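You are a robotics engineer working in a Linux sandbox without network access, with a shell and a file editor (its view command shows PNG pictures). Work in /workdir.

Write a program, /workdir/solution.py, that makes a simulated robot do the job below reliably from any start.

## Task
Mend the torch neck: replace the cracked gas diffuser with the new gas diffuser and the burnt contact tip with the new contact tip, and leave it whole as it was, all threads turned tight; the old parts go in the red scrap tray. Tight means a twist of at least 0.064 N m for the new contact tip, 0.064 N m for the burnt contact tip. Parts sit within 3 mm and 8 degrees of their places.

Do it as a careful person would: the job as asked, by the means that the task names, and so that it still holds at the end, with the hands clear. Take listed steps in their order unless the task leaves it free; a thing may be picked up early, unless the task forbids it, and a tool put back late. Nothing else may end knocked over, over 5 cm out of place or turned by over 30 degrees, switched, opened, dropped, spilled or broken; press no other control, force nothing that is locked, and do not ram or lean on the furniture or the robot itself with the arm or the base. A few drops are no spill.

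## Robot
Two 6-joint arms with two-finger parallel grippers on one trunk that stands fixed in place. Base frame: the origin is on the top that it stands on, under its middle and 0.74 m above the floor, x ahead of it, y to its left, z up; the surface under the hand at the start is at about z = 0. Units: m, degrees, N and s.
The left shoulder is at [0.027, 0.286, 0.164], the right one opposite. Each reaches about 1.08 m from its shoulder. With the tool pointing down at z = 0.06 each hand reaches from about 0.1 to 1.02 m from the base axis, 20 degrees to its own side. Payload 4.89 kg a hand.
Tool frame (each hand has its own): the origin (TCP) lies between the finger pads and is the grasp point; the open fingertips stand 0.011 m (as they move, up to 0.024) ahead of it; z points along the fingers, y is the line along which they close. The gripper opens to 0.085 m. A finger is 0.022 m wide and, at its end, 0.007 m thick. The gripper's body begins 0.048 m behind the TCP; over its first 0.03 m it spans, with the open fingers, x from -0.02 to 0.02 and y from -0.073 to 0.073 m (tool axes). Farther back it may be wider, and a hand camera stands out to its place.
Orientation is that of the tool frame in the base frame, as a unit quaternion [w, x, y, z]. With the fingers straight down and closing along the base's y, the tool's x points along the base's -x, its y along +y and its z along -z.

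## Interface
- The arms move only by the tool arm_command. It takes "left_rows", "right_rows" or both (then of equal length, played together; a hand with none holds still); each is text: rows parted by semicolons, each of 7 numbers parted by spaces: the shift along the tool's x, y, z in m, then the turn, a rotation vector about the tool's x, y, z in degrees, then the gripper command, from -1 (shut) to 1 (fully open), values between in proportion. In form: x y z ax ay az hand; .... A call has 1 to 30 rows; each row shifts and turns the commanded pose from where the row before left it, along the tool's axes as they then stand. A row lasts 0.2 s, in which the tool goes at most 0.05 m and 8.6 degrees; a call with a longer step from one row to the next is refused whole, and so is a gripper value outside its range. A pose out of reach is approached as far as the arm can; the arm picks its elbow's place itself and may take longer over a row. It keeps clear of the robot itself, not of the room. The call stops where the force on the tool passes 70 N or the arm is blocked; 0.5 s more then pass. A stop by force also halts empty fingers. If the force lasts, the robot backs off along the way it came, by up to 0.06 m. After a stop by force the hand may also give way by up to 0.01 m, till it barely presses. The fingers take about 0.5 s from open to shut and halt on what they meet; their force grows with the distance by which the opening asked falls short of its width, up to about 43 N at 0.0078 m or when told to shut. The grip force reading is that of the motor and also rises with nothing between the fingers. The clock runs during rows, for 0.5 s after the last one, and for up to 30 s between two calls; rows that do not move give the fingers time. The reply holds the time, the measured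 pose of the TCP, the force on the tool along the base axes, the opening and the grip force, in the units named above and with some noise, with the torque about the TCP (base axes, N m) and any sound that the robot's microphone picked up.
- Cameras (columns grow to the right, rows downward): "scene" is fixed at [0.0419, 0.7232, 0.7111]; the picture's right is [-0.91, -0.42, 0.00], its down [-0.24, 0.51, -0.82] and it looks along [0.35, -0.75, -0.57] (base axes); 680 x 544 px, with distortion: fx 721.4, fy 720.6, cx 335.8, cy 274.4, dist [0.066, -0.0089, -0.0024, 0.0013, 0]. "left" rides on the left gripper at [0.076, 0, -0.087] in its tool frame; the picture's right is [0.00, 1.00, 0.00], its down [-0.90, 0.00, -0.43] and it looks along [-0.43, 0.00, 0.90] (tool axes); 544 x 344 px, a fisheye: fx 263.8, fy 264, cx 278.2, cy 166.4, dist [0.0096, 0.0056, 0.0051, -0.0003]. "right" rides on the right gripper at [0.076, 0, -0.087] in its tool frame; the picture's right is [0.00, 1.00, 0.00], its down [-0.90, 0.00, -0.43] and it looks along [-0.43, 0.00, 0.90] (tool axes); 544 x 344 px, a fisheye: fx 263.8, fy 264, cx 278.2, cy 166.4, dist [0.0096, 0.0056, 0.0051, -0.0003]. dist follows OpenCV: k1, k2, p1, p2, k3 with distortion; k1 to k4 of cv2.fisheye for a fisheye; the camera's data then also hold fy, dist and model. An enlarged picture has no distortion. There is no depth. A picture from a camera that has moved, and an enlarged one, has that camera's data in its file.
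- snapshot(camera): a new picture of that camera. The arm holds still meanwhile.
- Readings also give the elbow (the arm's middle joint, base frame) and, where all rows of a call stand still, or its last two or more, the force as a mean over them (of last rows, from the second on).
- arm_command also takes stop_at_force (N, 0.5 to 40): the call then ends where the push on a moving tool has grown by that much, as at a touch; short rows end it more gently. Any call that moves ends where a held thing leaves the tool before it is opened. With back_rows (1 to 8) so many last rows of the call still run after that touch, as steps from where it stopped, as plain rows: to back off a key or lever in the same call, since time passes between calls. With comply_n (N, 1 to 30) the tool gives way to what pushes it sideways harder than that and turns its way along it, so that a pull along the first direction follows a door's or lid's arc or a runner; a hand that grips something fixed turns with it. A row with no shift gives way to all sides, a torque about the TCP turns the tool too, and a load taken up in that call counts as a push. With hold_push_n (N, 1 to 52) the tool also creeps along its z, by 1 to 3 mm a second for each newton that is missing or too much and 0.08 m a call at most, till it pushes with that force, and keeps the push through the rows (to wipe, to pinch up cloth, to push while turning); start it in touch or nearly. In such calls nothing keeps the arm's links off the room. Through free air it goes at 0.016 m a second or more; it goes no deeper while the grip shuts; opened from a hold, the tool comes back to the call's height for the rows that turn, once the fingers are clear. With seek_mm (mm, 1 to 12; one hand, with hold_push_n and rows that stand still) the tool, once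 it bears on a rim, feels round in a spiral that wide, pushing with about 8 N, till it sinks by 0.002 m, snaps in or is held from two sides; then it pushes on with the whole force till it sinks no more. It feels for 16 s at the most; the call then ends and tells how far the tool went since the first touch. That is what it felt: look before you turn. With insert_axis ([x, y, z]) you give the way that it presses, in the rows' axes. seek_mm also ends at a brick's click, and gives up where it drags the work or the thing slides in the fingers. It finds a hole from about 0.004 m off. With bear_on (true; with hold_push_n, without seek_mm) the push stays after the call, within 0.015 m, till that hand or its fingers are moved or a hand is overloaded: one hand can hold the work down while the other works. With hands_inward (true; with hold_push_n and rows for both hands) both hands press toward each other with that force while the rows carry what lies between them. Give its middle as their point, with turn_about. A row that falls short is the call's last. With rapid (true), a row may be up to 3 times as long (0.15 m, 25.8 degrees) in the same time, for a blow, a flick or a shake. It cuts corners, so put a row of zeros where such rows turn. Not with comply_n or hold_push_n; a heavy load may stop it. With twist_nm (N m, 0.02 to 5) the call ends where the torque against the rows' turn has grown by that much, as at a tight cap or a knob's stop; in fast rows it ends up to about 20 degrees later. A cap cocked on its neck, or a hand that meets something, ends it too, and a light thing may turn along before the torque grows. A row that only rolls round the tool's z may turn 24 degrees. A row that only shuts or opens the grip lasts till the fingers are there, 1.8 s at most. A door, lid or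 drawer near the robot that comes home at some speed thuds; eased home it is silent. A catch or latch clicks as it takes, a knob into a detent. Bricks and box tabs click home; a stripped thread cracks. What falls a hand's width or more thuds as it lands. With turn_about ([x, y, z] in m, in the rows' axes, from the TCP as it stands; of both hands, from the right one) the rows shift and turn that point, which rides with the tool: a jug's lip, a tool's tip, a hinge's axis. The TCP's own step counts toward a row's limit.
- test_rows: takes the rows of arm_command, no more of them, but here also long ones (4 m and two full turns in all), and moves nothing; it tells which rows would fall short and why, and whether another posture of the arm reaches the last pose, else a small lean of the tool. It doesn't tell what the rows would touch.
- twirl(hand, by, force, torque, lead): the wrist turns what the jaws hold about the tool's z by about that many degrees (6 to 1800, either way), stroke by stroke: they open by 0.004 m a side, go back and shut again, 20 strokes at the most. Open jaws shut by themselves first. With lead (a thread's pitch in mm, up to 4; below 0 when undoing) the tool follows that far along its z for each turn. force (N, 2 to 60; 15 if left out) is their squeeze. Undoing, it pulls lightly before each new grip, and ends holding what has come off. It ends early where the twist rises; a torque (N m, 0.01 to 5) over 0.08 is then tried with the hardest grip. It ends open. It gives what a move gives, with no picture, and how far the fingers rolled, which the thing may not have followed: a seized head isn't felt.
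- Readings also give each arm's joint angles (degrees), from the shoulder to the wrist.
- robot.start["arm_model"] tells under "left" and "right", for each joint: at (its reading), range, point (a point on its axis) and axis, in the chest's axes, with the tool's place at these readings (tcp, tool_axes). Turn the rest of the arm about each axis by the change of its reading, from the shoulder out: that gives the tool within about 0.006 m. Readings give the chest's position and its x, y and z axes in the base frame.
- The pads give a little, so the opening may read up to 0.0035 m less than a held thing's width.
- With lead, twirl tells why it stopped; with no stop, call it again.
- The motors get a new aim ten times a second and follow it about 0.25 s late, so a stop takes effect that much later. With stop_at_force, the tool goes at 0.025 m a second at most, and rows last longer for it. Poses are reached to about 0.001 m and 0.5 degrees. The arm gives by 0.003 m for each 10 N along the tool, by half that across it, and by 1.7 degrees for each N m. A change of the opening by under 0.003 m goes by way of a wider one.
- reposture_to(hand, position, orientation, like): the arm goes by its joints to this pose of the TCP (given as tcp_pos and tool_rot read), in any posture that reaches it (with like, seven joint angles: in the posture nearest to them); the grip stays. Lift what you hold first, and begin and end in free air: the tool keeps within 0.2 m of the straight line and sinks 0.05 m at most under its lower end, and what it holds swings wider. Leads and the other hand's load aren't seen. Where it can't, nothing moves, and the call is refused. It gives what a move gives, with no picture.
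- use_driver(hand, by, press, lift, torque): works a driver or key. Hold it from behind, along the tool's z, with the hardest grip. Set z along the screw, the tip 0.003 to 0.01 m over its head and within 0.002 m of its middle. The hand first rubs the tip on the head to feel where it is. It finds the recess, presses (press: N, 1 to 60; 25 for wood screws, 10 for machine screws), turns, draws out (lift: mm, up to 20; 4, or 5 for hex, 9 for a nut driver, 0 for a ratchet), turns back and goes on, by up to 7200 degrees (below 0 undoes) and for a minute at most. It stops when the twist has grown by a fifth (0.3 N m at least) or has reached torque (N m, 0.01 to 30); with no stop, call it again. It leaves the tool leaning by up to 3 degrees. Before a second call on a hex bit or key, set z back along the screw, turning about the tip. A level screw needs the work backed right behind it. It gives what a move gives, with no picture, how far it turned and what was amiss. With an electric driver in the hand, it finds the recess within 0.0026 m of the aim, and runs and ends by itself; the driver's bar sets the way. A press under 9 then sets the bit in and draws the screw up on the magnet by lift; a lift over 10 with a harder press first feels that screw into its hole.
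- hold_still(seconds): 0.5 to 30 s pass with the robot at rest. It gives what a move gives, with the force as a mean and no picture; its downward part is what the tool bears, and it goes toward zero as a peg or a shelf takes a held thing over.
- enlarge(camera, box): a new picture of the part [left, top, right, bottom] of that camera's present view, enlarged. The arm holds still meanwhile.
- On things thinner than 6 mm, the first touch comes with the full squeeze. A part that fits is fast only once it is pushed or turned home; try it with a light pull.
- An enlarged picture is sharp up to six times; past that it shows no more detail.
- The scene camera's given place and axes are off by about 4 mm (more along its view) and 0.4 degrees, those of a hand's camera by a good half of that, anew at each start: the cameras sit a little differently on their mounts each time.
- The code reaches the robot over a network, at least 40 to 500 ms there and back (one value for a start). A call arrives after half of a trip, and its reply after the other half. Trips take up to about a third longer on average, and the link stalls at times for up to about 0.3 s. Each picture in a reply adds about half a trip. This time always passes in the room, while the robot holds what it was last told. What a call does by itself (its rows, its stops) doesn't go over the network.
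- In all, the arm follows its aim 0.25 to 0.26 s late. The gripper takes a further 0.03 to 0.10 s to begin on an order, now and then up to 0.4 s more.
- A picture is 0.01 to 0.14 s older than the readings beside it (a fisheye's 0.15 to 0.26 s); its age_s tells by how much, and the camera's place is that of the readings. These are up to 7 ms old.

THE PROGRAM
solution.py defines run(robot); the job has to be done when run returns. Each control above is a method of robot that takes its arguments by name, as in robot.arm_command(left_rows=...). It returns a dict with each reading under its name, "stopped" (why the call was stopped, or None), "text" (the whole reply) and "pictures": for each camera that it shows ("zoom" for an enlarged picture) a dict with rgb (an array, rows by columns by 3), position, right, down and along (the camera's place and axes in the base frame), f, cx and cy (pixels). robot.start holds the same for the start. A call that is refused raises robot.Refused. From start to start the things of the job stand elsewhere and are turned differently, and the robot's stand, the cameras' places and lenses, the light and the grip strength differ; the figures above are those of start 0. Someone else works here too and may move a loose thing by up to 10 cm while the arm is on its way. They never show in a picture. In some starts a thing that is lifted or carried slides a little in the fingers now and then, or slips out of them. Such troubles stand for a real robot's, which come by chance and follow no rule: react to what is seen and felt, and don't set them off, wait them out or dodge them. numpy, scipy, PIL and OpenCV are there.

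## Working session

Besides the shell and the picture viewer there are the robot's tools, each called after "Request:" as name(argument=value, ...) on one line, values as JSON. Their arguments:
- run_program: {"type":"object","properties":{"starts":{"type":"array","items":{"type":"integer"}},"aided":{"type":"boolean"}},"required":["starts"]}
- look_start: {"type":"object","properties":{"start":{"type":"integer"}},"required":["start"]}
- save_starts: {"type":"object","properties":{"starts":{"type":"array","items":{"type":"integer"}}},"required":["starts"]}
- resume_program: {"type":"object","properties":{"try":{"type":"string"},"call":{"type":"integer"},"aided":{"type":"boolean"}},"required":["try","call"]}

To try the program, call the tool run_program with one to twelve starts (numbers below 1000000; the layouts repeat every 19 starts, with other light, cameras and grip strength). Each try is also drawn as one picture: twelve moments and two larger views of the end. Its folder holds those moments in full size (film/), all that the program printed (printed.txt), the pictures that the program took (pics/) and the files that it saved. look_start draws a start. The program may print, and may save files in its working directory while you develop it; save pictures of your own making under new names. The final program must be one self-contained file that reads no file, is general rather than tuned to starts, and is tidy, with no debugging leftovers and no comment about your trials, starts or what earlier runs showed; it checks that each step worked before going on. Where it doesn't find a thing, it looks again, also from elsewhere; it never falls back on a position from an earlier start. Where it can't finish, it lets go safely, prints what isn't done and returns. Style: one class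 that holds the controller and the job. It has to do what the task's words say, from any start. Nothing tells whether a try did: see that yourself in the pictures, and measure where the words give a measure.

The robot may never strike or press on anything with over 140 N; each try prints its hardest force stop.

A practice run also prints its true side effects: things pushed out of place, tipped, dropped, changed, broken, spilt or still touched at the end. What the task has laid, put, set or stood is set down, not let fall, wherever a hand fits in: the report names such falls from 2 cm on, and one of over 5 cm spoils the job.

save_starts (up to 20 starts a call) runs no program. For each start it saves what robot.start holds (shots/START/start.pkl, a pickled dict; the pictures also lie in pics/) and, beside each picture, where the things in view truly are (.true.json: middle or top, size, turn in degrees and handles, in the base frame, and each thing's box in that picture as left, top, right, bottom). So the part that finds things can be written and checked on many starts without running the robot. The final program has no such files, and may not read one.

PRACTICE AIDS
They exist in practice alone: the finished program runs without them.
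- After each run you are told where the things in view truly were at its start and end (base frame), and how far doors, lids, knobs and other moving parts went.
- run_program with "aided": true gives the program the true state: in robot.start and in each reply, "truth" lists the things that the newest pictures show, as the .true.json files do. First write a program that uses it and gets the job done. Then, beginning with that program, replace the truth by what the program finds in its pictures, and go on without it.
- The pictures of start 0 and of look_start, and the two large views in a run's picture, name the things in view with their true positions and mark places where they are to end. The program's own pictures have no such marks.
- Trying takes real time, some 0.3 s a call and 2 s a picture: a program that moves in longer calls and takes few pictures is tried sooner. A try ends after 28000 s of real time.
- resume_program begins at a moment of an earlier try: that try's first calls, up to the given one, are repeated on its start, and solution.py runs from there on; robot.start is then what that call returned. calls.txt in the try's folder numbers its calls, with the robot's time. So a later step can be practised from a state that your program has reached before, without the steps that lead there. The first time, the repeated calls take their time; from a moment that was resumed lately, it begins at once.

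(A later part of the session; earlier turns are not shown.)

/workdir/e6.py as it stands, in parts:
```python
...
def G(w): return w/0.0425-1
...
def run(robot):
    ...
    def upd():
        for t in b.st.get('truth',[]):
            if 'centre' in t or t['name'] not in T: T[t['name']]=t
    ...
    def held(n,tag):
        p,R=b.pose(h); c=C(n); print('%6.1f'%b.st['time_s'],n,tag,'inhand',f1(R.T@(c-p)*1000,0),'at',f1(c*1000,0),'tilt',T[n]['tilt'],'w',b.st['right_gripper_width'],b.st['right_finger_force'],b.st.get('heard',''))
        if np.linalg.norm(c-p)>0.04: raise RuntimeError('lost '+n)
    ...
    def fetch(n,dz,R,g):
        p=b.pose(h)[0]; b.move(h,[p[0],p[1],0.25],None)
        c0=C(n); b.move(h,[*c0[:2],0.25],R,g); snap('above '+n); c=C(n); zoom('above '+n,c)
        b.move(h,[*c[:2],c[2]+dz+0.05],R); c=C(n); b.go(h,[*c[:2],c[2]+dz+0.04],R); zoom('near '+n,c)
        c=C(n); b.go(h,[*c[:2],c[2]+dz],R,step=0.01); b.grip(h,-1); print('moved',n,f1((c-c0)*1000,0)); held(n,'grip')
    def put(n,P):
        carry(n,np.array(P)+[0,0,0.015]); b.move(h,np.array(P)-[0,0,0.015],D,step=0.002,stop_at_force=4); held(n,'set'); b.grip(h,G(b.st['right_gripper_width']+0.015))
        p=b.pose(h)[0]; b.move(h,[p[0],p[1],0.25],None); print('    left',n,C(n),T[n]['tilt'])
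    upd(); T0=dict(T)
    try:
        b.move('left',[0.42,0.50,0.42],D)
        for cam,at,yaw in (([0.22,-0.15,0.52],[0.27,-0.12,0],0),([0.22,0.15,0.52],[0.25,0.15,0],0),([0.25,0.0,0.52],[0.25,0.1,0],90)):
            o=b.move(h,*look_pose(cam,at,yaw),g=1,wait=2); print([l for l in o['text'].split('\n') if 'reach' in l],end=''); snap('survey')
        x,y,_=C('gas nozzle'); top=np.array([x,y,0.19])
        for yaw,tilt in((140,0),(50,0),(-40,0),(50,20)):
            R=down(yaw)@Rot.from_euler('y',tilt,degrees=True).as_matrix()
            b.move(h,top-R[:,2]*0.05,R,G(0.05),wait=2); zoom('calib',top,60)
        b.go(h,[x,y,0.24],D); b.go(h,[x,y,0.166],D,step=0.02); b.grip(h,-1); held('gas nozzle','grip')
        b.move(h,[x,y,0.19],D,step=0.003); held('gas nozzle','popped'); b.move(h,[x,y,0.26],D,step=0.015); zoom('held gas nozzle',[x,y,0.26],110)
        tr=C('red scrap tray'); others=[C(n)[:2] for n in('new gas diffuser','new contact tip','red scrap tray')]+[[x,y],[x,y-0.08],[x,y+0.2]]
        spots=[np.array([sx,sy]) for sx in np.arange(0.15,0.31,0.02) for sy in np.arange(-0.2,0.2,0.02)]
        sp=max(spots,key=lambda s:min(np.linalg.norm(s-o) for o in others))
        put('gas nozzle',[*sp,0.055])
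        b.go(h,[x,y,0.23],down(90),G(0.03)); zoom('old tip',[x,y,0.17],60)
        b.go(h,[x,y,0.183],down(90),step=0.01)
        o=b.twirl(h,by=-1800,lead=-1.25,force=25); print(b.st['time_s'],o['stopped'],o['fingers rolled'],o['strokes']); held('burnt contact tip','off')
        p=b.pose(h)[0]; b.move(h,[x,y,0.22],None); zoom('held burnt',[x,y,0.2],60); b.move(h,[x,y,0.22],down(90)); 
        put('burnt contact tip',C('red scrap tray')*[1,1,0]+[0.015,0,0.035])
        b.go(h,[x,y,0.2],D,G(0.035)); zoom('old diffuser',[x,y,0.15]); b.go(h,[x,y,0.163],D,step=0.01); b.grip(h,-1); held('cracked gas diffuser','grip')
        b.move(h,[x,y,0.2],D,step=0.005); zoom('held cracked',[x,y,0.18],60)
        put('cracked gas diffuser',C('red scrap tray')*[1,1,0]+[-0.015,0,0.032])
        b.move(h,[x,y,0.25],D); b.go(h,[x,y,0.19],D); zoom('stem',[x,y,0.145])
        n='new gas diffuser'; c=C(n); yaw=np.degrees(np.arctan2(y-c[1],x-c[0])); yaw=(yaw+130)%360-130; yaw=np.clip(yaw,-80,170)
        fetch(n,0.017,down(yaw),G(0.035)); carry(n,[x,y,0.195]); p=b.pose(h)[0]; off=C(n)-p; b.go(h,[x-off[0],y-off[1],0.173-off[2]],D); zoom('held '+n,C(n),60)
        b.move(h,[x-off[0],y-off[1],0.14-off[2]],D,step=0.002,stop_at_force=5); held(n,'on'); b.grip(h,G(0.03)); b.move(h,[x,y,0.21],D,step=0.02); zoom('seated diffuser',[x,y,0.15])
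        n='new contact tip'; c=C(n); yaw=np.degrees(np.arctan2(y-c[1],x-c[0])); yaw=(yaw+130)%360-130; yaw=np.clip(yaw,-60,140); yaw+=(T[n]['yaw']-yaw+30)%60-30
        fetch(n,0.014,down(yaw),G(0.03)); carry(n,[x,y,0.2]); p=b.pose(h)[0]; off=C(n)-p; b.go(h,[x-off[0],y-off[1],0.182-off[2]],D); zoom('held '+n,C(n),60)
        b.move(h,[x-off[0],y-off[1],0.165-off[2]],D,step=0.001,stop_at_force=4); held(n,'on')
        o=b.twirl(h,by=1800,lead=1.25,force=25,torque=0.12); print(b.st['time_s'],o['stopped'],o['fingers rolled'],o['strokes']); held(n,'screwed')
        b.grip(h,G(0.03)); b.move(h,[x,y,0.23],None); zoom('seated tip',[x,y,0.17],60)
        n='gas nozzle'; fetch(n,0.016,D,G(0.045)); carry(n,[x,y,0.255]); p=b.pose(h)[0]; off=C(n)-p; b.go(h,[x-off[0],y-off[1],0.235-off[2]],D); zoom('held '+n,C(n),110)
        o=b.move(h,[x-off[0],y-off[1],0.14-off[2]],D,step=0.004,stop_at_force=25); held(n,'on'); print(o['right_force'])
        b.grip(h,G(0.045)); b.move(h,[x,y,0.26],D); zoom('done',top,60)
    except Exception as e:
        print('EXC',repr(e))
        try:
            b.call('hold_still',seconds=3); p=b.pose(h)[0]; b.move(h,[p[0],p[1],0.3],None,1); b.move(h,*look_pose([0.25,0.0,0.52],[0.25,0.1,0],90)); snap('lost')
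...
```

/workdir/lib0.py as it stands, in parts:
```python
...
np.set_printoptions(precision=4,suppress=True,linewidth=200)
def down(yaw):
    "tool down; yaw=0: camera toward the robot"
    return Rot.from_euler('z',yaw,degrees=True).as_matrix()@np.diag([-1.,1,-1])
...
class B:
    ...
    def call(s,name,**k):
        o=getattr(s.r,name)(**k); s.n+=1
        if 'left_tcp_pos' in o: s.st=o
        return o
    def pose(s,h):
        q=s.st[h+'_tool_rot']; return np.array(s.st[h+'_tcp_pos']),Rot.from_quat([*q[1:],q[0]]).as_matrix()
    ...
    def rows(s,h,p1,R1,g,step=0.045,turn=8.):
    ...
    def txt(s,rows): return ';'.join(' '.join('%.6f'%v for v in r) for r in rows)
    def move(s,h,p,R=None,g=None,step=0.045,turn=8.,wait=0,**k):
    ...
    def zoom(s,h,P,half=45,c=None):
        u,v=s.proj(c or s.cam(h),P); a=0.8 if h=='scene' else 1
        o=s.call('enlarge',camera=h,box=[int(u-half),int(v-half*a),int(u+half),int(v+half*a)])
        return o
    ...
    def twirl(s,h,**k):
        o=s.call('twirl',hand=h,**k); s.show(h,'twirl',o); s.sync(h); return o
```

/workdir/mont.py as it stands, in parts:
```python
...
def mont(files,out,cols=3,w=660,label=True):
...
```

```bash
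cd /workdir; python3 - <<'E'
s=open('lib0.py').read()
s=s.replace("        o=s.call('enlarge',camera=h,box","        if h!='scene': u=np.clip(u,half+1,543-half); v=np.clip(v,half+1,343-half)\n        o=s.call('enlarge',camera=h,box")
s=s.replace("def down(yaw):","import builtins\n_f=open('out.txt','w')\ndef print(*a,**k): builtins.print(*a,**k,file=_f,flush=True)\ndef down(yaw):")
open('lib0.py','w').write(s)
E
cat lib0.py e6.py | sed "s/print('   settled',i.*/pass/" > solution.py
```

```text
(no output)
```

Request:
run_program(starts=[100,101,102,104,106,107], aided=true)

```text
start 100: the program ran to its end; ended at 146 s after 50 calls; force stops 0; side effects: none; picture: runs/010_start100/film.png
truly, at the start (base frame, m): new gas diffuser middle [0.153, 0.123, 0.011], turned 33.0 degrees; new contact tip middle [0.117, 0.147, 0.019], turned 88.0 degrees; gas nozzle middle [0.225, 0.0, 0.152], turned -90.0 degrees; burnt contact tip middle [0.225, 0.0, 0.169], turned -90.0 degrees; red scrap tray top [0.158, -0.256, 0.004], turned -74.0 degrees; leaflet middle [0.513, 0.014, 0.133], turned -94.0 degrees
truly, at the end (base frame, m): new gas diffuser middle [0.153, 0.123, 0.011], turned 33.0 degrees; new contact tip middle [0.117, 0.147, 0.019], turned 88.0 degrees; gas nozzle middle [0.289, -0.201, 0.039], turned -90.0 degrees; cracked gas diffuser middle [0.225, 0.0, 0.146], turned -90.0 degrees; burnt contact tip middle [0.225, 0.0, 0.172], turned 20.0 degrees; red scrap tray top [0.158, -0.256, 0.004], turned -74.0 degrees; leaflet middle [0.513, 0.014, 0.133], turned -94.0 degrees

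start 101: the program ran to its end; ended at 156 s after 52 calls; force stops 0; side effects: none; picture: runs/010_start101/film.png
truly, at the start (base frame, m): new gas diffuser middle [0.341, 0.187, 0.011], turned -33.0 degrees; new contact tip middle [0.127, -0.059, 0.019], turned 65.0 degrees; gas nozzle middle [0.275, 0.0, 0.152], turned -90.0 degrees; burnt contact tip middle [0.275, 0.0, 0.169], turned -90.0 degrees; red scrap tray top [0.236, -0.235, 0.004], turned -112.0 degrees; leaflet middle [0.552, -0.101, 0.133], turned -85.0 degrees
truly, at the end (base frame, m): new gas diffuser middle [0.341, 0.187, 0.011], turned -33.0 degrees; new contact tip middle [0.127, -0.059, 0.019], turned 65.0 degrees; gas nozzle middle [0.15, 0.1, 0.039], turned -90.0 degrees; cracked gas diffuser middle [0.275, 0.0, 0.146], turned -90.0 degrees; burnt contact tip middle [0.275, 0.0, 0.173], turned -161.0 degrees; red scrap tray top [0.236, -0.235, 0.004], turned -112.0 degrees

start 102: the program ran to its end; ended at 153 s after 57 calls; force stops 0; side effects: none; picture: runs/010_start102/film.png
truly, at the start (base frame, m): new gas diffuser middle [0.204, 0.135, 0.011], turned 137.0 degrees; new contact tip middle [0.346, -0.016, 0.019], turned 102.0 degrees; gas nozzle middle [0.275, 0.0, 0.152], turned -90.0 degrees; burnt contact tip middle [0.275, 0.0, 0.169], turned -90.0 degrees; red scrap tray top [0.22, -0.206, 0.004], turned -113.0 degrees; leaflet middle [0.539, -0.132, 0.133], turned -70.0 degrees
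truly, at the end (base frame, m): new gas diffuser middle [0.204, 0.135, 0.011], turned 137.0 degrees; new contact tip middle [0.346, -0.016, 0.019], turned 102.0 degrees; gas nozzle middle [0.149, -0.04, 0.039], turned -86.0 degrees; cracked gas diffuser middle [0.275, 0.0, 0.146], turned -90.0 degrees; burnt contact tip middle [0.275, 0.0, 0.172], turned 20.0 degrees; red scrap tray top [0.22, -0.206, 0.004], turned -113.0 degrees

start 104: the program ran to its end; ended at 132 s after 53 calls; force stops 0; side effects: none; picture: runs/010_start104/film.png
truly, at the start (base frame, m): new gas diffuser middle [0.364, 0.126, 0.011], turned -11.0 degrees; new contact tip middle [0.391, 0.079, 0.019], turned -173.0 degrees; gas nozzle middle [0.275, 0.1, 0.152], turned -90.0 degrees; burnt contact tip middle [0.275, 0.1, 0.169], turned -90.0 degrees; red scrap tray top [0.313, -0.139, 0.004], turned -104.0 degrees; red scrap tray middle [0.313, -0.139, 0.013], turned -104.0 degrees; leaflet middle [0.63, 0.109, 0.133], turned -93.0 degrees
truly, at the end (base frame, m): new gas diffuser middle [0.364, 0.126, 0.011], turned -11.0 degrees; new contact tip middle [0.391, 0.079, 0.019], turned -173.0 degrees; gas nozzle middle [0.149, -0.2, 0.039], turned -87.0 degrees; cracked gas diffuser middle [0.275, 0.1, 0.146], turned -90.0 degrees; burnt contact tip middle [0.275, 0.1, 0.172], turned 19.0 degrees; red scrap tray top [0.313, -0.139, 0.004], turned -104.0 degrees

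start 106: the program ran to its end; ended at 134 s after 51 calls; force stops 0; side effects: none; picture: runs/010_start106/film.png
truly, at the start (base frame, m): new gas diffuser middle [0.116, 0.081, 0.011], turned -81.0 degrees; new contact tip middle [0.26, 0.28, 0.019], turned 49.0 degrees; gas nozzle middle [0.225, -0.05, 0.152], turned -90.0 degrees; burnt contact tip middle [0.225, -0.05, 0.169], turned -90.0 degrees; red scrap tray top [0.35, -0.265, 0.004], turned -97.0 degrees; leaflet middle [0.445, 0.072, 0.133], turned -100.0 degrees; red scrap tray middle [0.35, -0.265, 0.013], turned -97.0 degrees
truly, at the end (base frame, m): new gas diffuser middle [0.116, 0.081, 0.011], turned -81.0 degrees; new contact tip middle [0.26, 0.28, 0.019], turned 49.0 degrees; gas nozzle middle [0.29, 0.059, 0.039], turned -90.0 degrees; cracked gas diffuser middle [0.225, -0.05, 0.146], turned -88.0 degrees; burnt contact tip middle [0.225, -0.05, 0.172], turned 20.0 degrees; red scrap tray top [0.35, -0.265, 0.004], turned -97.0 degrees; leaflet middle [0.445, 0.072, 0.133], turned -100.0 degrees

start 107: the program ran to its end; ended at 149 s after 50 calls; force stops 0; side effects: none; picture: runs/010_start107/film.png
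truly, at the start (base frame, m): new gas diffuser middle [0.357, 0.124, 0.011], turned 76.0 degrees; new contact tip middle [0.202, -0.008, 0.019], turned 136.0 degrees; gas nozzle middle [0.275, 0.0, 0.152], turned -90.0 degrees; burnt contact tip middle [0.275, 0.0, 0.169], turned -90.0 degrees; red scrap tray top [0.137, -0.166, 0.004], turned -62.0 degrees; leaflet middle [0.605, -0.114, 0.133], turned -78.0 degrees
truly, at the end (base frame, m): new gas diffuser middle [0.357, 0.124, 0.011], turned 76.0 degrees; new contact tip middle [0.202, -0.008, 0.019], turned 136.0 degrees; gas nozzle middle [0.15, 0.139, 0.039], turned -90.0 degrees; cracked gas diffuser middle [0.275, 0.0, 0.146], turned -91.0 degrees; burnt contact tip middle [0.275, 0.0, 0.173], turned -160.0 degrees; red scrap tray top [0.137, -0.166, 0.004], turned -62.0 degrees
```

```bash
cd /workdir; ls -d runs/*start10?|tail -6; cat $(ls -d runs/*start100 | tail -1)/out.txt | cut -c1-120
```

```text
runs/010_start100
runs/010_start101
runs/010_start102
runs/010_start104
runs/010_start106
runs/010_start107
[][][]  45.1 gas nozzle grip inhand [1 0 14] at [225 0 152] tilt 0 w 0.0247 39.2 
  47.5 gas nozzle popped inhand [1 0 15] at [225 0 175] tilt 0 w 0.0247 39.1 pop
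  51.0 gas nozzle up inhand [0 -0 14] at [223 -4 245] tilt 0 w 0.0247 39.0 
  53.7 gas nozzle over inhand [1 0 15] at [289 -201 244] tilt 0 w 0.0247 38.4 
  56.2 gas nozzle down inhand [0 -0 14] at [289 -200 55] tilt 0 w 0.0247 38.6 
  59.1 gas nozzle set inhand [1 -0 14] at [289 -201 39] tilt 0 w 0.0247 38.8 
    left gas nozzle [ 0.289 -0.201  0.039] 0
131.4 None -830.0 6
 131.4 burnt contact tip off inhand [0 -0 14] at [225 0 172] tilt 0 w 0.0195 0.1 
 138.4 burnt contact tip up inhand [-0 -1 77] at [225 0 172] tilt 0 w 0.0301 0.1 
EXC RuntimeError('lost burnt contact tip')
```

```bash
cd /workdir; python3 - <<'E'
s=open('e6.py').read()
s=s.replace("o=b.twirl(h,by=-1800,lead=-1.25,force=25); print(b.st['time_s'],o['stopped'],o['fingers rolled'],o['strokes']); held(","tw(by=-1800,lead=-1.25,force=25); held(")
s=s.replace("o=b.twirl(h,by=1800,lead=1.25,force=25,torque=0.12); print(b.st['time_s'],o['stopped'],o['fingers rolled'],o['strokes']); held(","tw(by=1800,lead=1.25,force=25,torque=0.12); held(")
s=s.replace("    upd(); T0=dict(T)","""    def tw(**k):
        for i in range(5):
            o=b.twirl(h,**k); print(b.st['time_s'],o['stopped'],o['fingers rolled'],o['strokes'],b.pose(h)[0],b.st['right_gripper_width'],o.get('heard',''))
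            if o['stopped']: break
        b.g[h]=-1 if o['right_finger_force']>8 else G(o['right_gripper_width'])
    upd(); T0=dict(T)""")
open('e6.py','w').write(s)
E
cat lib0.py e6.py | sed "s/print('   settled',i.*/pass/" > solution.py
```

```text
(no output)
```

Request:
run_program(starts=[100,101,102,104,106,107], aided=true)

```text
start 100: the program ran to its end; ended at 415 s after 168 calls; force stops 0; side effects: none; picture: runs/011_start100/film.png
truly, at the start (base frame, m): new gas diffuser middle [0.153, 0.123, 0.011], turned 33.0 degrees; new contact tip middle [0.117, 0.147, 0.019], turned 88.0 degrees; gas nozzle middle [0.225, 0.0, 0.152], turned -90.0 degrees; burnt contact tip middle [0.225, 0.0, 0.169], turned -90.0 degrees; red scrap tray top [0.158, -0.256, 0.004], turned -74.0 degrees; leaflet middle [0.513, 0.014, 0.133], turned -94.0 degrees
truly, at the end (base frame, m): new gas diffuser middle [0.237, -0.002, 0.017], turned 102.0 degrees; new contact tip middle [0.284, 0.027, 0.006], turned -132.0 degrees; gas nozzle middle [0.29, -0.2, 0.039], turned -90.0 degrees; cracked gas diffuser middle [0.143, -0.256, 0.015], turned -90.0 degrees; burnt contact tip middle [0.173, -0.257, 0.023], turned -180.0 degrees; red scrap tray top [0.158, -0.256, 0.004], turned -74.0 degrees; leaflet middle [0.513, 0.014, 0.133], turned -94.0 degrees

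start 101: the program ran to its end; ended at 443 s after 161 calls; force stops 0; side effects: none; picture: runs/011_start101/film.png
truly, at the start (base frame, m): new gas diffuser middle [0.341, 0.187, 0.011], turned -33.0 degrees; new contact tip middle [0.127, -0.059, 0.019], turned 65.0 degrees; gas nozzle middle [0.275, 0.0, 0.152], turned -90.0 degrees; burnt contact tip middle [0.275, 0.0, 0.169], turned -90.0 degrees; red scrap tray top [0.236, -0.235, 0.004], turned -112.0 degrees; leaflet middle [0.552, -0.101, 0.133], turned -85.0 degrees
truly, at the end (base frame, m): new gas diffuser middle [0.275, 0.0, 0.146], turned 47.0 degrees; new contact tip middle [0.275, 0.0, 0.169], turned 60.0 degrees; gas nozzle middle [0.275, 0.0, 0.151], turned -90.0 degrees; cracked gas diffuser middle [0.221, -0.234, 0.015], turned -90.0 degrees; burnt contact tip middle [0.253, -0.235, 0.023], turned -180.0 degrees; red scrap tray top [0.236, -0.235, 0.004], turned -112.0 degrees; leaflet middle [0.552, -0.101, 0.133], turned -85.0 degrees; red scrap tray middle [0.236, -0.235, 0.013], turned -112.0 degrees

start 102: the program ran to its end; ended at 277 s after 101 calls; force stops 0; side effects: none; picture: runs/011_start102/film.png
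truly, at the start (base frame, m): new gas diffuser middle [0.204, 0.135, 0.011], turned 137.0 degrees; new contact tip middle [0.346, -0.016, 0.019], turned 102.0 degrees; gas nozzle middle [0.275, 0.0, 0.152], turned -90.0 degrees; burnt contact tip middle [0.275, 0.0, 0.169], turned -90.0 degrees; red scrap tray top [0.22, -0.206, 0.004], turned -113.0 degrees; leaflet middle [0.539, -0.132, 0.133], turned -70.0 degrees
truly, at the end (base frame, m): new gas diffuser middle [0.204, 0.135, 0.011], turned 137.0 degrees; new contact tip middle [0.346, -0.016, 0.019], turned 102.0 degrees; gas nozzle middle [0.149, -0.039, 0.039], turned -90.0 degrees; cracked gas diffuser middle [0.206, -0.206, 0.015], turned -94.0 degrees; burnt contact tip middle [0.237, -0.206, 0.023], turned -180.0 degrees; red scrap tray top [0.22, -0.206, 0.004], turned -113.0 degrees

start 104: the program ran to its end; ended at 408 s after 159 calls; force stops 0; side effects: none; picture: runs/011_start104/film.png
truly, at the start (base frame, m): new gas diffuser middle [0.364, 0.126, 0.011], turned -11.0 degrees; new contact tip middle [0.391, 0.079, 0.019], turned -173.0 degrees; gas nozzle middle [0.275, 0.1, 0.152], turned -90.0 degrees; burnt contact tip middle [0.275, 0.1, 0.169], turned -90.0 degrees; red scrap tray top [0.313, -0.139, 0.004], turned -104.0 degrees; red scrap tray middle [0.313, -0.139, 0.013], turned -104.0 degrees; leaflet middle [0.63, 0.109, 0.133], turned -93.0 degrees
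truly, at the end (base frame, m): new gas diffuser middle [0.275, 0.1, 0.146], turned 170.0 degrees; new contact tip middle [0.275, 0.1, 0.169], turned 60.0 degrees; gas nozzle middle [0.275, 0.1, 0.151], turned -90.0 degrees; cracked gas diffuser middle [0.298, -0.14, 0.015], turned -93.0 degrees; burnt contact tip middle [0.328, -0.139, 0.023], turned -180.0 degrees; red scrap tray top [0.313, -0.139, 0.004], turned -104.0 degrees; red scrap tray middle [0.313, -0.139, 0.013], turned -104.0 degrees; leaflet middle [0.63, 0.109, 0.133], turned -93.0 degrees

start 106: the program ran to its end; ended at 291 s after 136 calls; force stops 0; side effects: none; picture: runs/011_start106/film.png
truly, at the start (base frame, m): new gas diffuser middle [0.116, 0.081, 0.011], turned -81.0 degrees; new contact tip middle [0.26, 0.28, 0.019], turned 49.0 degrees; gas nozzle middle [0.225, -0.05, 0.152], turned -90.0 degrees; burnt contact tip middle [0.225, -0.05, 0.169], turned -90.0 degrees; red scrap tray top [0.35, -0.265, 0.004], turned -97.0 degrees; leaflet middle [0.445, 0.072, 0.133], turned -100.0 degrees; red scrap tray middle [0.35, -0.265, 0.013], turned -97.0 degrees
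truly, at the end (base frame, m): new gas diffuser middle [0.225, -0.05, 0.146], turned -30.0 degrees; new contact tip middle [0.26, 0.28, 0.019], turned 49.0 degrees; gas nozzle middle [0.29, 0.061, 0.039], turned -90.0 degrees; cracked gas diffuser middle [0.336, -0.265, 0.015], turned -89.0 degrees; burnt contact tip middle [0.365, -0.266, 0.023], turned -180.0 degrees; red scrap tray top [0.35, -0.265, 0.004], turned -97.0 degrees

start 107: the program ran to its end; ended at 424 s after 166 calls; force stops 0; side effects: none; picture: runs/011_start107/film.png
truly, at the start (base frame, m): new gas diffuser middle [0.357, 0.124, 0.011], turned 76.0 degrees; new contact tip middle [0.202, -0.008, 0.019], turned 136.0 degrees; gas nozzle middle [0.275, 0.0, 0.152], turned -90.0 degrees; burnt contact tip middle [0.275, 0.0, 0.169], turned -90.0 degrees; red scrap tray top [0.137, -0.166, 0.004], turned -62.0 degrees; leaflet middle [0.605, -0.114, 0.133], turned -78.0 degrees
truly, at the end (base frame, m): new gas diffuser middle [0.275, 0.0, 0.146], turned 157.0 degrees; new contact tip middle [0.275, 0.0, 0.169], turned 30.0 degrees; gas nozzle middle [0.276, 0.0, 0.157], turned -91.0 degrees; cracked gas diffuser middle [0.122, -0.166, 0.015], turned -90.0 degrees; burnt contact tip middle [0.151, -0.166, 0.023], turned -180.0 degrees; red scrap tray top [0.137, -0.166, 0.004], turned -62.0 degrees; red scrap tray middle [0.137, -0.166, 0.013], turned -62.0 degrees; leaflet middle [0.605, -0.114, 0.133], turned -78.0 degrees
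```

```bash
cd /workdir; cat $(ls -d runs/*start100 | tail -1)/out.txt | cut -c1-120 | tail -n +8; grep -H "EXC\|moved" runs/011*/out.txt
```

```text
137.8 None -830.0 6 [0.2253 0.0003 0.1866] 0.0195 
193.7 it has come off its thread and is still held -720.0 5 [ 0.225  -0.0002  0.1936] 0.0122 
 193.7 burnt contact tip off inhand [-0 -0 15] at [225 0 179] tilt 1 w 0.0122 38.6 
 200.2 burnt contact tip up inhand [0 -0 14] at [226 1 236] tilt 1 w 0.0122 39.5 
 203.6 burnt contact tip over inhand [0 -0 14] at [173 -257 236] tilt 1 w 0.0122 39.6 
 205.4 burnt contact tip down inhand [0 -1 14] at [172 -257 128] tilt 1 w 0.0122 38.4 
 209.2 burnt contact tip set inhand [0 -0 14] at [172 -257 127] tilt 1 w 0.0122 38.3 
    left burnt contact tip [ 0.173 -0.257  0.023] 0
 232.1 cracked gas diffuser grip inhand [1 -0 17] at [225 0 146] tilt 0 w 0.0184 39.1 
 242.1 cracked gas diffuser up inhand [0 0 16] at [226 2 357] tilt 0 w 0.0184 38.4 
 245.2 cracked gas diffuser over inhand [1 -0 17] at [142 -257 357] tilt 0 w 0.0184 38.4 
 247.8 cracked gas diffuser down inhand [1 -0 16] at [143 -255 153] tilt 0 w 0.0184 38.7 
 251.7 cracked gas diffuser set inhand [1 -0 16] at [143 -256 138] tilt 0 w 0.0184 38.5 
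    left cracked gas diffuser [ 0.143 -0.256  0.015] 0
moved new gas diffuser [0 0 0]
 290.2 new gas diffuser grip inhand [1 -0 17] at [153 124 11] tilt 0 w 0.0184 38.7 
 294.0 new gas diffuser up inhand [1 -0 17] at [167 98 369] tilt 0 w 0.0184 38.7 
 296.8 new gas diffuser over inhand [0 -0 17] at [265 -7 369] tilt 0 w 0.0184 39.3 
 298.3 new gas diffuser down inhand [1 -0 17] at [265 -8 314] tilt 0 w 0.0184 38.4 
 319.4 new gas diffuser on inhand [1 -0 17] at [267 -6 274] tilt 0 w 0.0184 39.3 
moved new contact tip [0 0 0]
 347.8 new contact tip grip inhand [-1 -0 14] at [117 147 19] tilt 1 w 0.0128 38.9 
 351.7 new contact tip up inhand [-1 -0 14] at [141 106 347] tilt 1 w 0.0128 38.7 
 354.1 new contact tip over inhand [-1 -0 14] at [285 -7 346] tilt 1 w 0.0128 38.8 
 355.4 new contact tip down inhand [0 0 14] at [283 -6 297] tilt 1 w 0.0128 38.8 
 388.9 new contact tip on inhand [-0 -0 15] at [282 -8 269] tilt 1 w 0.0128 39.2 
407.7 the grip shut on nothing 120.0 2 [ 0.2811 -0.0074  0.2798] 0.0 thud
 407.7 new contact tip screwed inhand [-32 6 274] at [284 27 6] tilt 90 w 0.0 31.3 thud
EXC RuntimeError('lost new contact tip')
runs/011_start100/out.txt:moved new gas diffuser [0 0 0]
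runs/011_start100/out.txt:moved new contact tip [0 0 0]
runs/011_start100/out.txt:EXC RuntimeError('lost new contact tip')
runs/011_start101/out.txt:moved new gas diffuser [36 -74 0]
runs/011_start101/out.txt:moved new contact tip [0 0 0]
runs/011_start101/out.txt:moved gas nozzle [0 0 0]
runs/011_start102/out.txt:moved new gas diffuser [0 0 0]
runs/011_start102/out.txt:EXC RuntimeError('lost new gas diffuser')
runs/011_start104/out.txt:moved new gas diffuser [0 0 0]
runs/011_start104/out.txt:moved new contact tip [0 0 0]
runs/011_start104/out.txt:moved gas nozzle [0 0 0]
runs/011_start106/out.txt:moved new gas diffuser [0 0 0]
runs/011_start106/out.txt:moved new contact tip [0 0 0]
runs/011_start106/out.txt:EXC RuntimeError('lost new contact tip')
runs/011_start107/out.txt:moved new gas diffuser [0 0 0]
runs/011_start107/out.txt:moved new contact tip [0 0 0]
runs/011_start107/out.txt:moved gas nozzle [0 0 0]
```

```bash
cd /workdir; tail -4 runs/011_start102/out.txt; tail -4 runs/011_start106/out.txt; tail -3 runs/011_start107/out.txt; tail -14 runs/011_start101/out.txt; cat > e7.py <<'E'
def G(w): return w/0.0425-1
def run(robot):
    b=B(robot); b.quiet=True; D=down(0); res=[]
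    def test(h,pts):
        p,R=b.cmd[h]; rows=[]
        for q,Q in pts:
            rows.append([*(R.T@(np.array(q)-p)),*Rot.from_matrix(R.T@Q).as_rotvec(degrees=True),0]); p,R=np.array(q),Q
        return robot.test_rows(**{h+'_rows':b.txt(rows)})['text']
    b.move('left',[0.42,0.50,0.42],D); b.move('right',[0.3,-0.1,0.3],down(45))
    for name,P in (('tray5',(0.158,-0.256)),('tray2',(0.095,-0.163)),('tray16',(0.19,-0.264)),('tray13',(0.208,-0.29)),('tray4',(0.162,-0.199)),('tray3',(0.257,-0.312)),('tip10',(0.041,0.242)),('dif14',(0.066,0.163)),('tip2',(0.094,0.065)),('tip1',(0.104,0.135)),('tip11',(0.26,0.28)),('tip14',(0.275,0.309)),('tip6',(0.127,-0.059))):
        for yaw in (0,70,140):
            print('R',name,yaw,test('right',[([*P,0.25],down(yaw)),([*P,0.03],down(yaw))])[:230])
    b.move('right',[0.42,-0.50,0.42],D); b.move('left',[0.3,0.1,0.3],down(-45))
    for name,P in (('tray5',(0.158,-0.256)),('tray2',(0.095,-0.163)),('tray16',(0.19,-0.264)),('tray13',(0.208,-0.29)),('tray3',(0.257,-0.312)),('tip10',(0.041,0.242)),('dif14',(0.066,0.163)),('tip11',(0.26,0.28))):
        for yaw in (0,-90):
            print('L',name,yaw,test('left',[([*P,0.25],down(yaw)),([*P,0.03],down(yaw))])[:230])
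E
cat lib0.py e7.py > solution.py
```

```text
    left cracked gas diffuser [ 0.206 -0.206  0.015] 0
moved new gas diffuser [0 0 0]
 267.9 new gas diffuser grip inhand [-3 0 128] at [204 135 11] tilt 0 w 0.0001 30.0 
EXC RuntimeError('lost new gas diffuser')
 251.8 new gas diffuser on inhand [-0 0 17] at [225 -50 146] tilt 0 w 0.0187 41.9 
moved new contact tip [0 0 0]
 279.8 new contact tip grip inhand [-8 1 174] at [260 280 19] tilt 0 w 0.0 30.1 
EXC RuntimeError('lost new contact tip')
 411.6 gas nozzle down inhand [-1 -0 16] at [275 0 239] tilt 0 w 0.0246 45.9 
 421.0 gas nozzle on inhand [-0 -0 3] at [276 0 157] tilt 2 w 0.0246 46.0 
[-0.2, -4.9, 12.3]
 290.2 new contact tip up inhand [0 0 15] at [127 -59 235] tilt 0 w 0.0123 42.4 
 292.4 new contact tip over inhand [1 0 14] at [275 0 235] tilt 0 w 0.0123 41.0 
 293.6 new contact tip down inhand [0 -0 15] at [275 0 184] tilt 0 w 0.0123 41.8 
 298.8 new contact tip on inhand [1 -0 15] at [275 0 174] tilt 0 w 0.0123 42.0 
358.4 None 1000.0 7 [ 0.2749 -0.0002  0.1843] 0.0193 
401.4 the twist at the wrist rose to the torque asked for 440.0 5 [0.275  0.0002 0.1829] 0.0195 
 401.4 new contact tip screwed inhand [0 -0 14] at [275 0 169] tilt 0 w 0.0195 0.1 
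moved gas nozzle [0 0 0]
 423.4 gas nozzle grip inhand [-0 0 16] at [150 101 39] tilt 0 w 0.0249 41.6 
 425.9 gas nozzle up inhand [0 -0 16] at [149 101 243] tilt 0 w 0.0249 41.8 
 428.2 gas nozzle over inhand [0 0 16] at [275 0 244] tilt 0 w 0.0249 42.1 
 429.2 gas nozzle down inhand [0 0 17] at [275 0 238] tilt 0 w 0.0249 41.4 
 439.2 gas nozzle on inhand [0 0 13] at [275 0 151] tilt 0 w 0.0249 41.7 snap
[-2.7, -4.4, 21.2]
```

Request:
run_program(starts=[0], aided=true)

```text
start 0: the program ran to its end; ended at 13 s after 59 calls; force stops 0; side effects: none; picture: runs/012_start0/film.png
truly, at the start (base frame, m): new gas diffuser middle [0.372, 0.123, 0.011], turned 70.0 degrees; new contact tip middle [0.192, -0.014, 0.019], turned -63.0 degrees; gas nozzle middle [0.275, 0.05, 0.152], turned -90.0 degrees; burnt contact tip middle [0.275, 0.05, 0.169], turned -90.0 degrees; red scrap tray top [0.175, -0.141, 0.004], turned -63.0 degrees; leaflet middle [0.576, 0.067, 0.133], turned -107.0 degrees
truly, at the end (base frame, m): new gas diffuser middle [0.372, 0.123, 0.011], turned 70.0 degrees; new contact tip middle [0.192, -0.014, 0.019], turned -63.0 degrees; gas nozzle middle [0.275, 0.05, 0.152], turned -90.0 degrees; burnt contact tip middle [0.275, 0.05, 0.169], turned -90.0 degrees; red scrap tray top [0.175, -0.141, 0.004], turned -63.0 degrees; leaflet middle [0.576, 0.067, 0.133], turned -107.0 degrees; red scrap tray middle [0.175, -0.141, 0.013], turned -63.0 degrees
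```

```bash
cd /workdir; cat $(ls -d runs/* | tail -1)/out.txt | sed 's/hand would fall short: //; s/(1 is at the shoulder)//; s/another posture of the arm reaches the last pose/ALT/' | cut -c1-190
```

```text
R tray5 0 right row 2 (row 2: the arm would meet the robot's body; short by 0.12 m and 0.0 degrees; no clear posture reaches the last pose from here; it does with the tool turned by [-15.0, 
R tray5 70 right row 2 (row 2: the arm would meet the robot's body; short by 0.137 m and 0.0 degrees; ALT)
R tray5 140 right row 2 (row 2: the arm would meet the robot's body; short by 0.137 m and 0.0 degrees; ALT)
R tray2 0 every row is in reach
R tray2 70 every row is in reach
R tray2 140 every row is in reach
R tray16 0 right row 2 (row 2: the arm would meet the robot's body; short by 0.108 m and 0.0 degrees; no clear posture reaches the last pose from here; it does with the tool turned by [-15.0
R tray16 70 right row 2 (row 2: the arm would meet the robot's body; short by 0.117 m and 0.0 degrees; no clear posture reaches the last pose from here; it does with the tool turned by [-5.0
R tray16 140 right row 2 (row 2: the arm would meet the robot's body; short by 0.038 m and 0.0 degrees; no clear posture reaches the last pose from here; it does with the tool turned by [-10
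R tray13 0 right row 2 (row 2: the arm would meet the robot's body; short by 0.114 m and 0.0 degrees; no clear posture reaches the last pose from here; it does with the tool turned by [-11.0
R tray13 70 right row 2 (row 2: the arm would meet the robot's body; short by 0.144 m and 0.0 degrees; no clear posture reaches the last pose from here; it does with the tool turned by [-5.0
R tray13 140 right row 2 (row 2: the arm would meet the robot's body; short by 0.04 m and 0.0 degrees; no clear posture reaches the last pose from here; it does with the tool turned by [-10.
R tray4 0 right row 2 (row 2: the arm would meet the robot's body; short by 0.004 m and 0.0 degrees; no clear posture reaches the last pose from here; it does with the tool turned by [-15.0,
R tray4 70 right row 2 (row 2: the arm would meet the robot's body; short by 0.007 m and 0.0 degrees; no clear posture reaches the last pose from here; it does with the tool turned by [-14.0
R tray4 140 right row 2 (row 2: the arm would meet the robot's body; short by 0.004 m and 0.0 degrees; no clear posture reaches the last pose from here; it does with the tool turned by [11.0
R tray3 0 right row 2 (row 2: the arm would meet the robot's body; short by 0.058 m and 0.0 degrees; no clear posture reaches the last pose from here; it does with the tool turned by [-15.0,
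R tray3 70 right row 2 (row 2: the arm would meet the robot's body; short by 0.025 m and 0.0 degrees; no clear posture reaches the last pose from here; it does with the tool turned by [-5.0,
R tray3 140 right row 2 (row 2: the arm would meet the robot's body; short by 0.021 m and 0.0 degrees; no clear posture reaches the last pose from here; it does with the tool turned by [-10.
R tip10 0 right row 1, 2 (row 1: the arm would meet the other arm; short by 0.151 m and 16.0 degrees; no clear posture reaches the last pose from here; it does with the tool turned by [15.0,
R tip10 70 right row 1, 2 (row 1: the arm would meet the other arm; short by 0.151 m and 8.0 degrees; no clear posture reaches the last pose from here; it does with the tool turned by [14.0,
R tip10 140 right row 1, 2 (row 1: the arm would meet the other arm; short by 0.15 m and 33.0 degrees; no clear posture reaches the last pose from here; it does with the tool turned by [3.0,
R dif14 0 right row 1, 2 (row 1: the arm would meet the other arm; short by 0.073 m and 10.0 degrees; ALT)
R dif14 70 right row 1, 2 (row 1: the arm would meet the other arm; short by 0.073 m and 5.0 degrees; ALT)
R dif14 140 right row 1, 2 (row 1: the arm would meet the other arm; short by 0.073 m and 20.0 degrees; ALT)
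R tip2 0 every row is in reach
R tip2 70 every row is in reach
R tip2 140 every row is in reach
R tip1 0 right row 1, 2 (row 1: the arm would meet the other arm; short by 0.027 m and 4.0 degrees; ALT)
R tip1 70 right row 1, 2 (row 1: the arm would meet the other arm; short by 0.027 m and 2.0 degrees; ALT)
R tip1 140 right row 1, 2 (row 1: the arm would meet the other arm; short by 0.026 m and 8.0 degrees; ALT)
R tip11 0 right row 2 (row 2: the arm would meet the other arm; short by 0.163 m and 0.0 degrees; no clear posture reaches the last pose from here; it does with the tool turned by [0.0, 30.0
R tip11 70 right row 2 (row 2: the arm would meet the other arm; short by 0.197 m and 0.0 degrees; no clear posture reaches the last pose from here; it does with the tool turned by [5.0, 14.
R tip11 140 right row 2 (row 2: the arm would meet the other arm; short by 0.098 m and 0.0 degrees; no clear posture reaches the last pose from here; it does with the tool turned by [-11.0, 
R tip14 0 right row 2 (row 2: the arm would meet the other arm; short by 0.149 m and 0.0 degrees; no clear posture reaches the last pose from here; it does with the tool turned by [0.0, 30.0
R tip14 70 right row 2 (row 2: the arm would meet the other arm; short by 0.153 m and 0.0 degrees; no clear posture reaches the last pose from here; it does with the tool turned by [-14.0, 5
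R tip14 140 every row is in reach
R tip6 0 every row is in reach
R tip6 70 every row is in reach
R tip6 140 every row is in reach
L tray5 0 left row 1, 2 (row 1: the arm would meet the other arm; short by 0.077 m and 9.0 degrees; no clear posture reaches the last pose from here)
L tray5 -90 left row 1, 2 (row 1: the arm would meet the other arm; short by 0.062 m and 8.0 degrees; no clear posture reaches the last pose from here)
L tray2 0 left row 1, 2 (row 1: the arm would meet the other arm; short by 0.053 m and 7.0 degrees; ALT)
L tray2 -90 left row 1, 2 (row 1: the arm would meet the other arm; short by 0.053 m and 7.0 degrees; ALT)
L tray16 0 left row 1, 2 (row 1: the arm would meet the other arm; short by 0.057 m and 7.0 degrees; no clear posture reaches the last pose from here)
L tray16 -90 left row 1, 2 (row 1: the arm would meet the other arm; short by 0.059 m and 7.0 degrees; no clear posture reaches the last pose from here)
L tray13 0 left row 1, 2 (row 1: the arm would meet the other arm; short by 0.055 m and 6.0 degrees; no clear posture reaches the last pose from here)
L tray13 -90 left row 1, 2 (row 1: the arm would meet the other arm; short by 0.072 m and 8.0 degrees; no clear posture reaches the last pose from here)
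L tray3 0 left row 2 (row 2: the arm would meet the other arm; short by 0.166 m and 0.0 degrees; no clear posture reaches the last pose from here; it does with the tool turned by [0.0, 30.0,
L tray3 -90 left row 2 (row 2: the arm would meet the other arm; short by 0.205 m and 0.0 degrees; no clear posture reaches the last pose from here; it does with the tool turned by [0.0, 30.
L tip10 0 left row 2 (row 2: the arm would meet the robot's body; short by 0.187 m and 0.0 degrees; no clear posture reaches the last pose from here; it does with the tool turned by [15.0, 0
L tip10 -90 left row 2 (row 2: the arm would meet the robot's body; short by 0.184 m and 0.0 degrees; no clear posture reaches the last pose from here; it does with the tool turned by [15.0,
L dif14 0 every row is in reach
L dif14 -90 every row is in reach
L tip11 0 left row 2 (row 2: the arm would meet the robot's body; short by 0.007 m and 0.0 degrees; no clear posture reaches the last pose from here; it does with the tool turned by [-11.0, 
L tip11 -90 left row 2 (row 2: the arm would meet the robot's body; short by 0.007 m and 0.0 degrees; no clear posture reaches the last pose from here; it does with the tool turned by [0.0, 
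```

```bash
cd /workdir; cat > data.py <<'E'
import pickle,cv2,numpy as np,glob
def load(run):
    L=pickle.load(open(run+'/log.pkl','rb'))
    for e in L:
        e['cam']['rgb']=cv2.imdecode(e['cam'].pop('png'),1)[...,::-1].copy(); e['T']={t['name']:t for t in e.get('truth',[])}; e['run']=run
    return L
def bgr(e): return e['cam']['rgb'][...,::-1].copy()
E
python3 -c "
from data import *; from mont import mont
ims=[]
for r in (100,101,106,107):
    ims+=[bgr(e) for e in load(f'runs/011_start{r}') if e['tag']=='survey']
mont(ims,'pics/a.png',3,544)
"
```

```text
(no output)
```

View /workdir/pics/a.png

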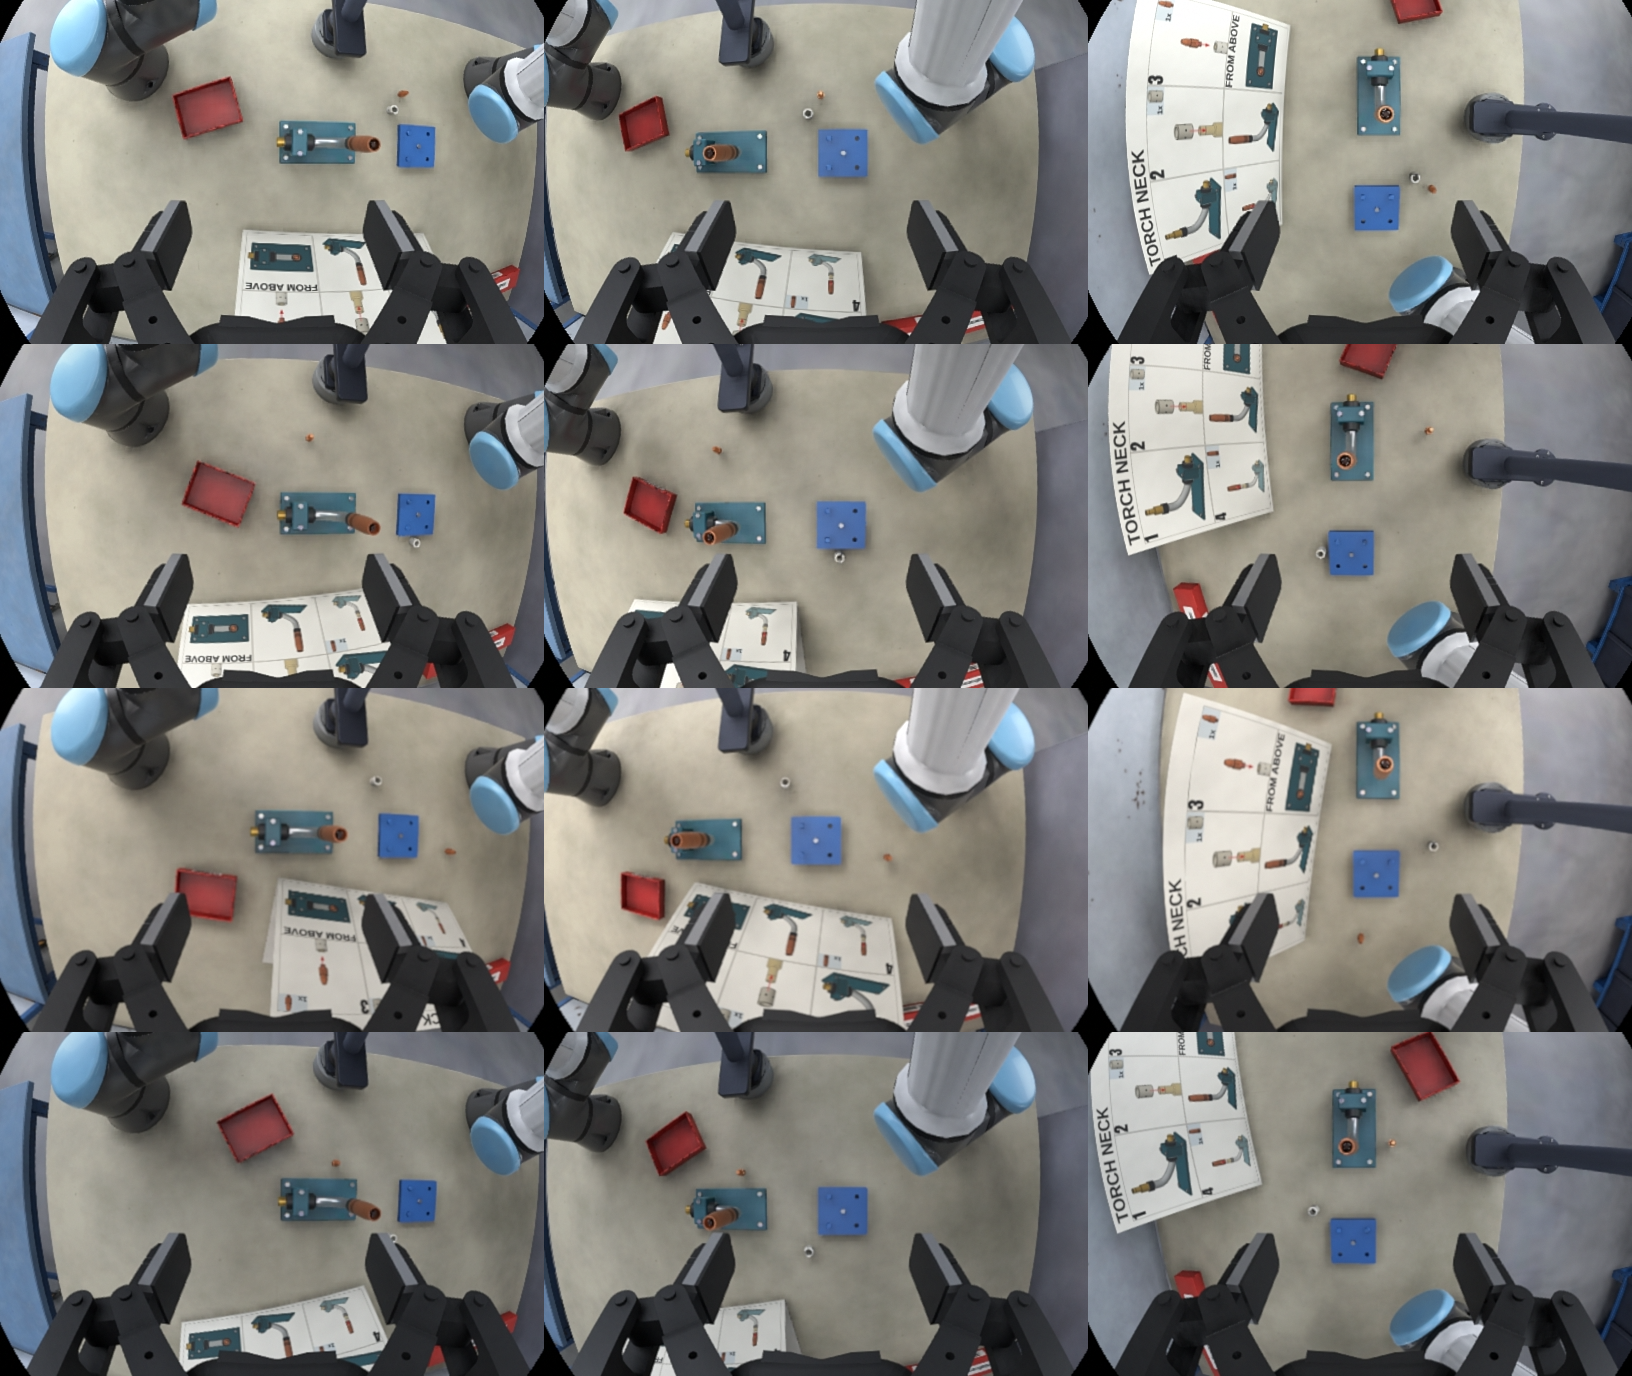

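```bash
cd /workdir; cat > e8.py <<'E'
def G(w): return w/0.0425-1
def run(robot):
    b=B(robot); b.quiet=True; D=down(0); res=[]
    def test(h,pts):
        p,R=b.cmd[h]; rows=[]
        for q,Q in pts:
            rows.append([*(R.T@(np.array(q)-p)),*Rot.from_matrix(R.T@Q).as_rotvec(degrees=True),0]); p,R=np.array(q),Q
        t=robot.test_rows(**{h+'_rows':b.txt(rows)})['text']
        if 'every' in t: return 'ok'
        return t[t.index('(')+1:].split(';')[0].replace('the arm would meet the','')+' '+t.split('short by')[1][:7]
    b.move('right',[0.3,-0.1,0.3],down(45))
    for a in range(0,141,10):
        o=b.move('left',[0.06+0.38*np.cos(np.radians(a)),0.42+0.38*np.sin(np.radians(a)),0.5],down(a))
        if a in (30,70,110): b.call('snapshot',camera='left')
        if a in (70,100,140):
            print(a,o['left_joint angles'],o['left_elbow'],o['stopped'])
            for name,P in (('tip10',(0.041,0.242)),('dif14',(0.066,0.163)),('tip11',(0.26,0.28)),('tip14',(0.275,0.309)),('d18',(0.296,0.282)),('x',(0.15,0.3)),('y',(0.35,0.38))):
                print('R',name,[test('right',[([0.2,P[1],0.25],down(yaw)),([*P,0.25],down(yaw)),([*P,0.03],down(yaw))]) for yaw in (0,70,140)])
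        if a==100:
            b.move('right',[0.3,0.0,0.45],down(90)@Rot.from_euler('y',-60,degrees=True).as_matrix()); b.call('snapshot',camera='right'); b.move('right',[0.3,-0.1,0.3],down(45))
E
cat lib0.py e8.py > solution.py
```

```text
(no output)
```

Request:
run_program(starts=[0], aided=true)

```text
start 0: the program ran to its end; ended at 28 s after 85 calls; force stops 0; side effects: none; picture: runs/013_start0/film.png
truly, at the start (base frame, m): new gas diffuser middle [0.372, 0.123, 0.011], turned 70.0 degrees; new contact tip middle [0.192, -0.014, 0.019], turned -63.0 degrees; gas nozzle middle [0.275, 0.05, 0.152], turned -90.0 degrees; burnt contact tip middle [0.275, 0.05, 0.169], turned -90.0 degrees; red scrap tray top [0.175, -0.141, 0.004], turned -63.0 degrees; leaflet middle [0.576, 0.067, 0.133], turned -107.0 degrees
truly, at the end (base frame, m): new gas diffuser middle [0.372, 0.123, 0.011], turned 70.0 degrees; new contact tip middle [0.192, -0.014, 0.019], turned -63.0 degrees; gas nozzle middle [0.275, 0.05, 0.152], turned -90.0 degrees; red scrap tray top [0.175, -0.141, 0.004], turned -63.0 degrees; red scrap tray middle [0.175, -0.141, 0.013], turned -63.0 degrees; leaflet middle [0.576, 0.067, 0.133], turned -107.0 degrees
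```

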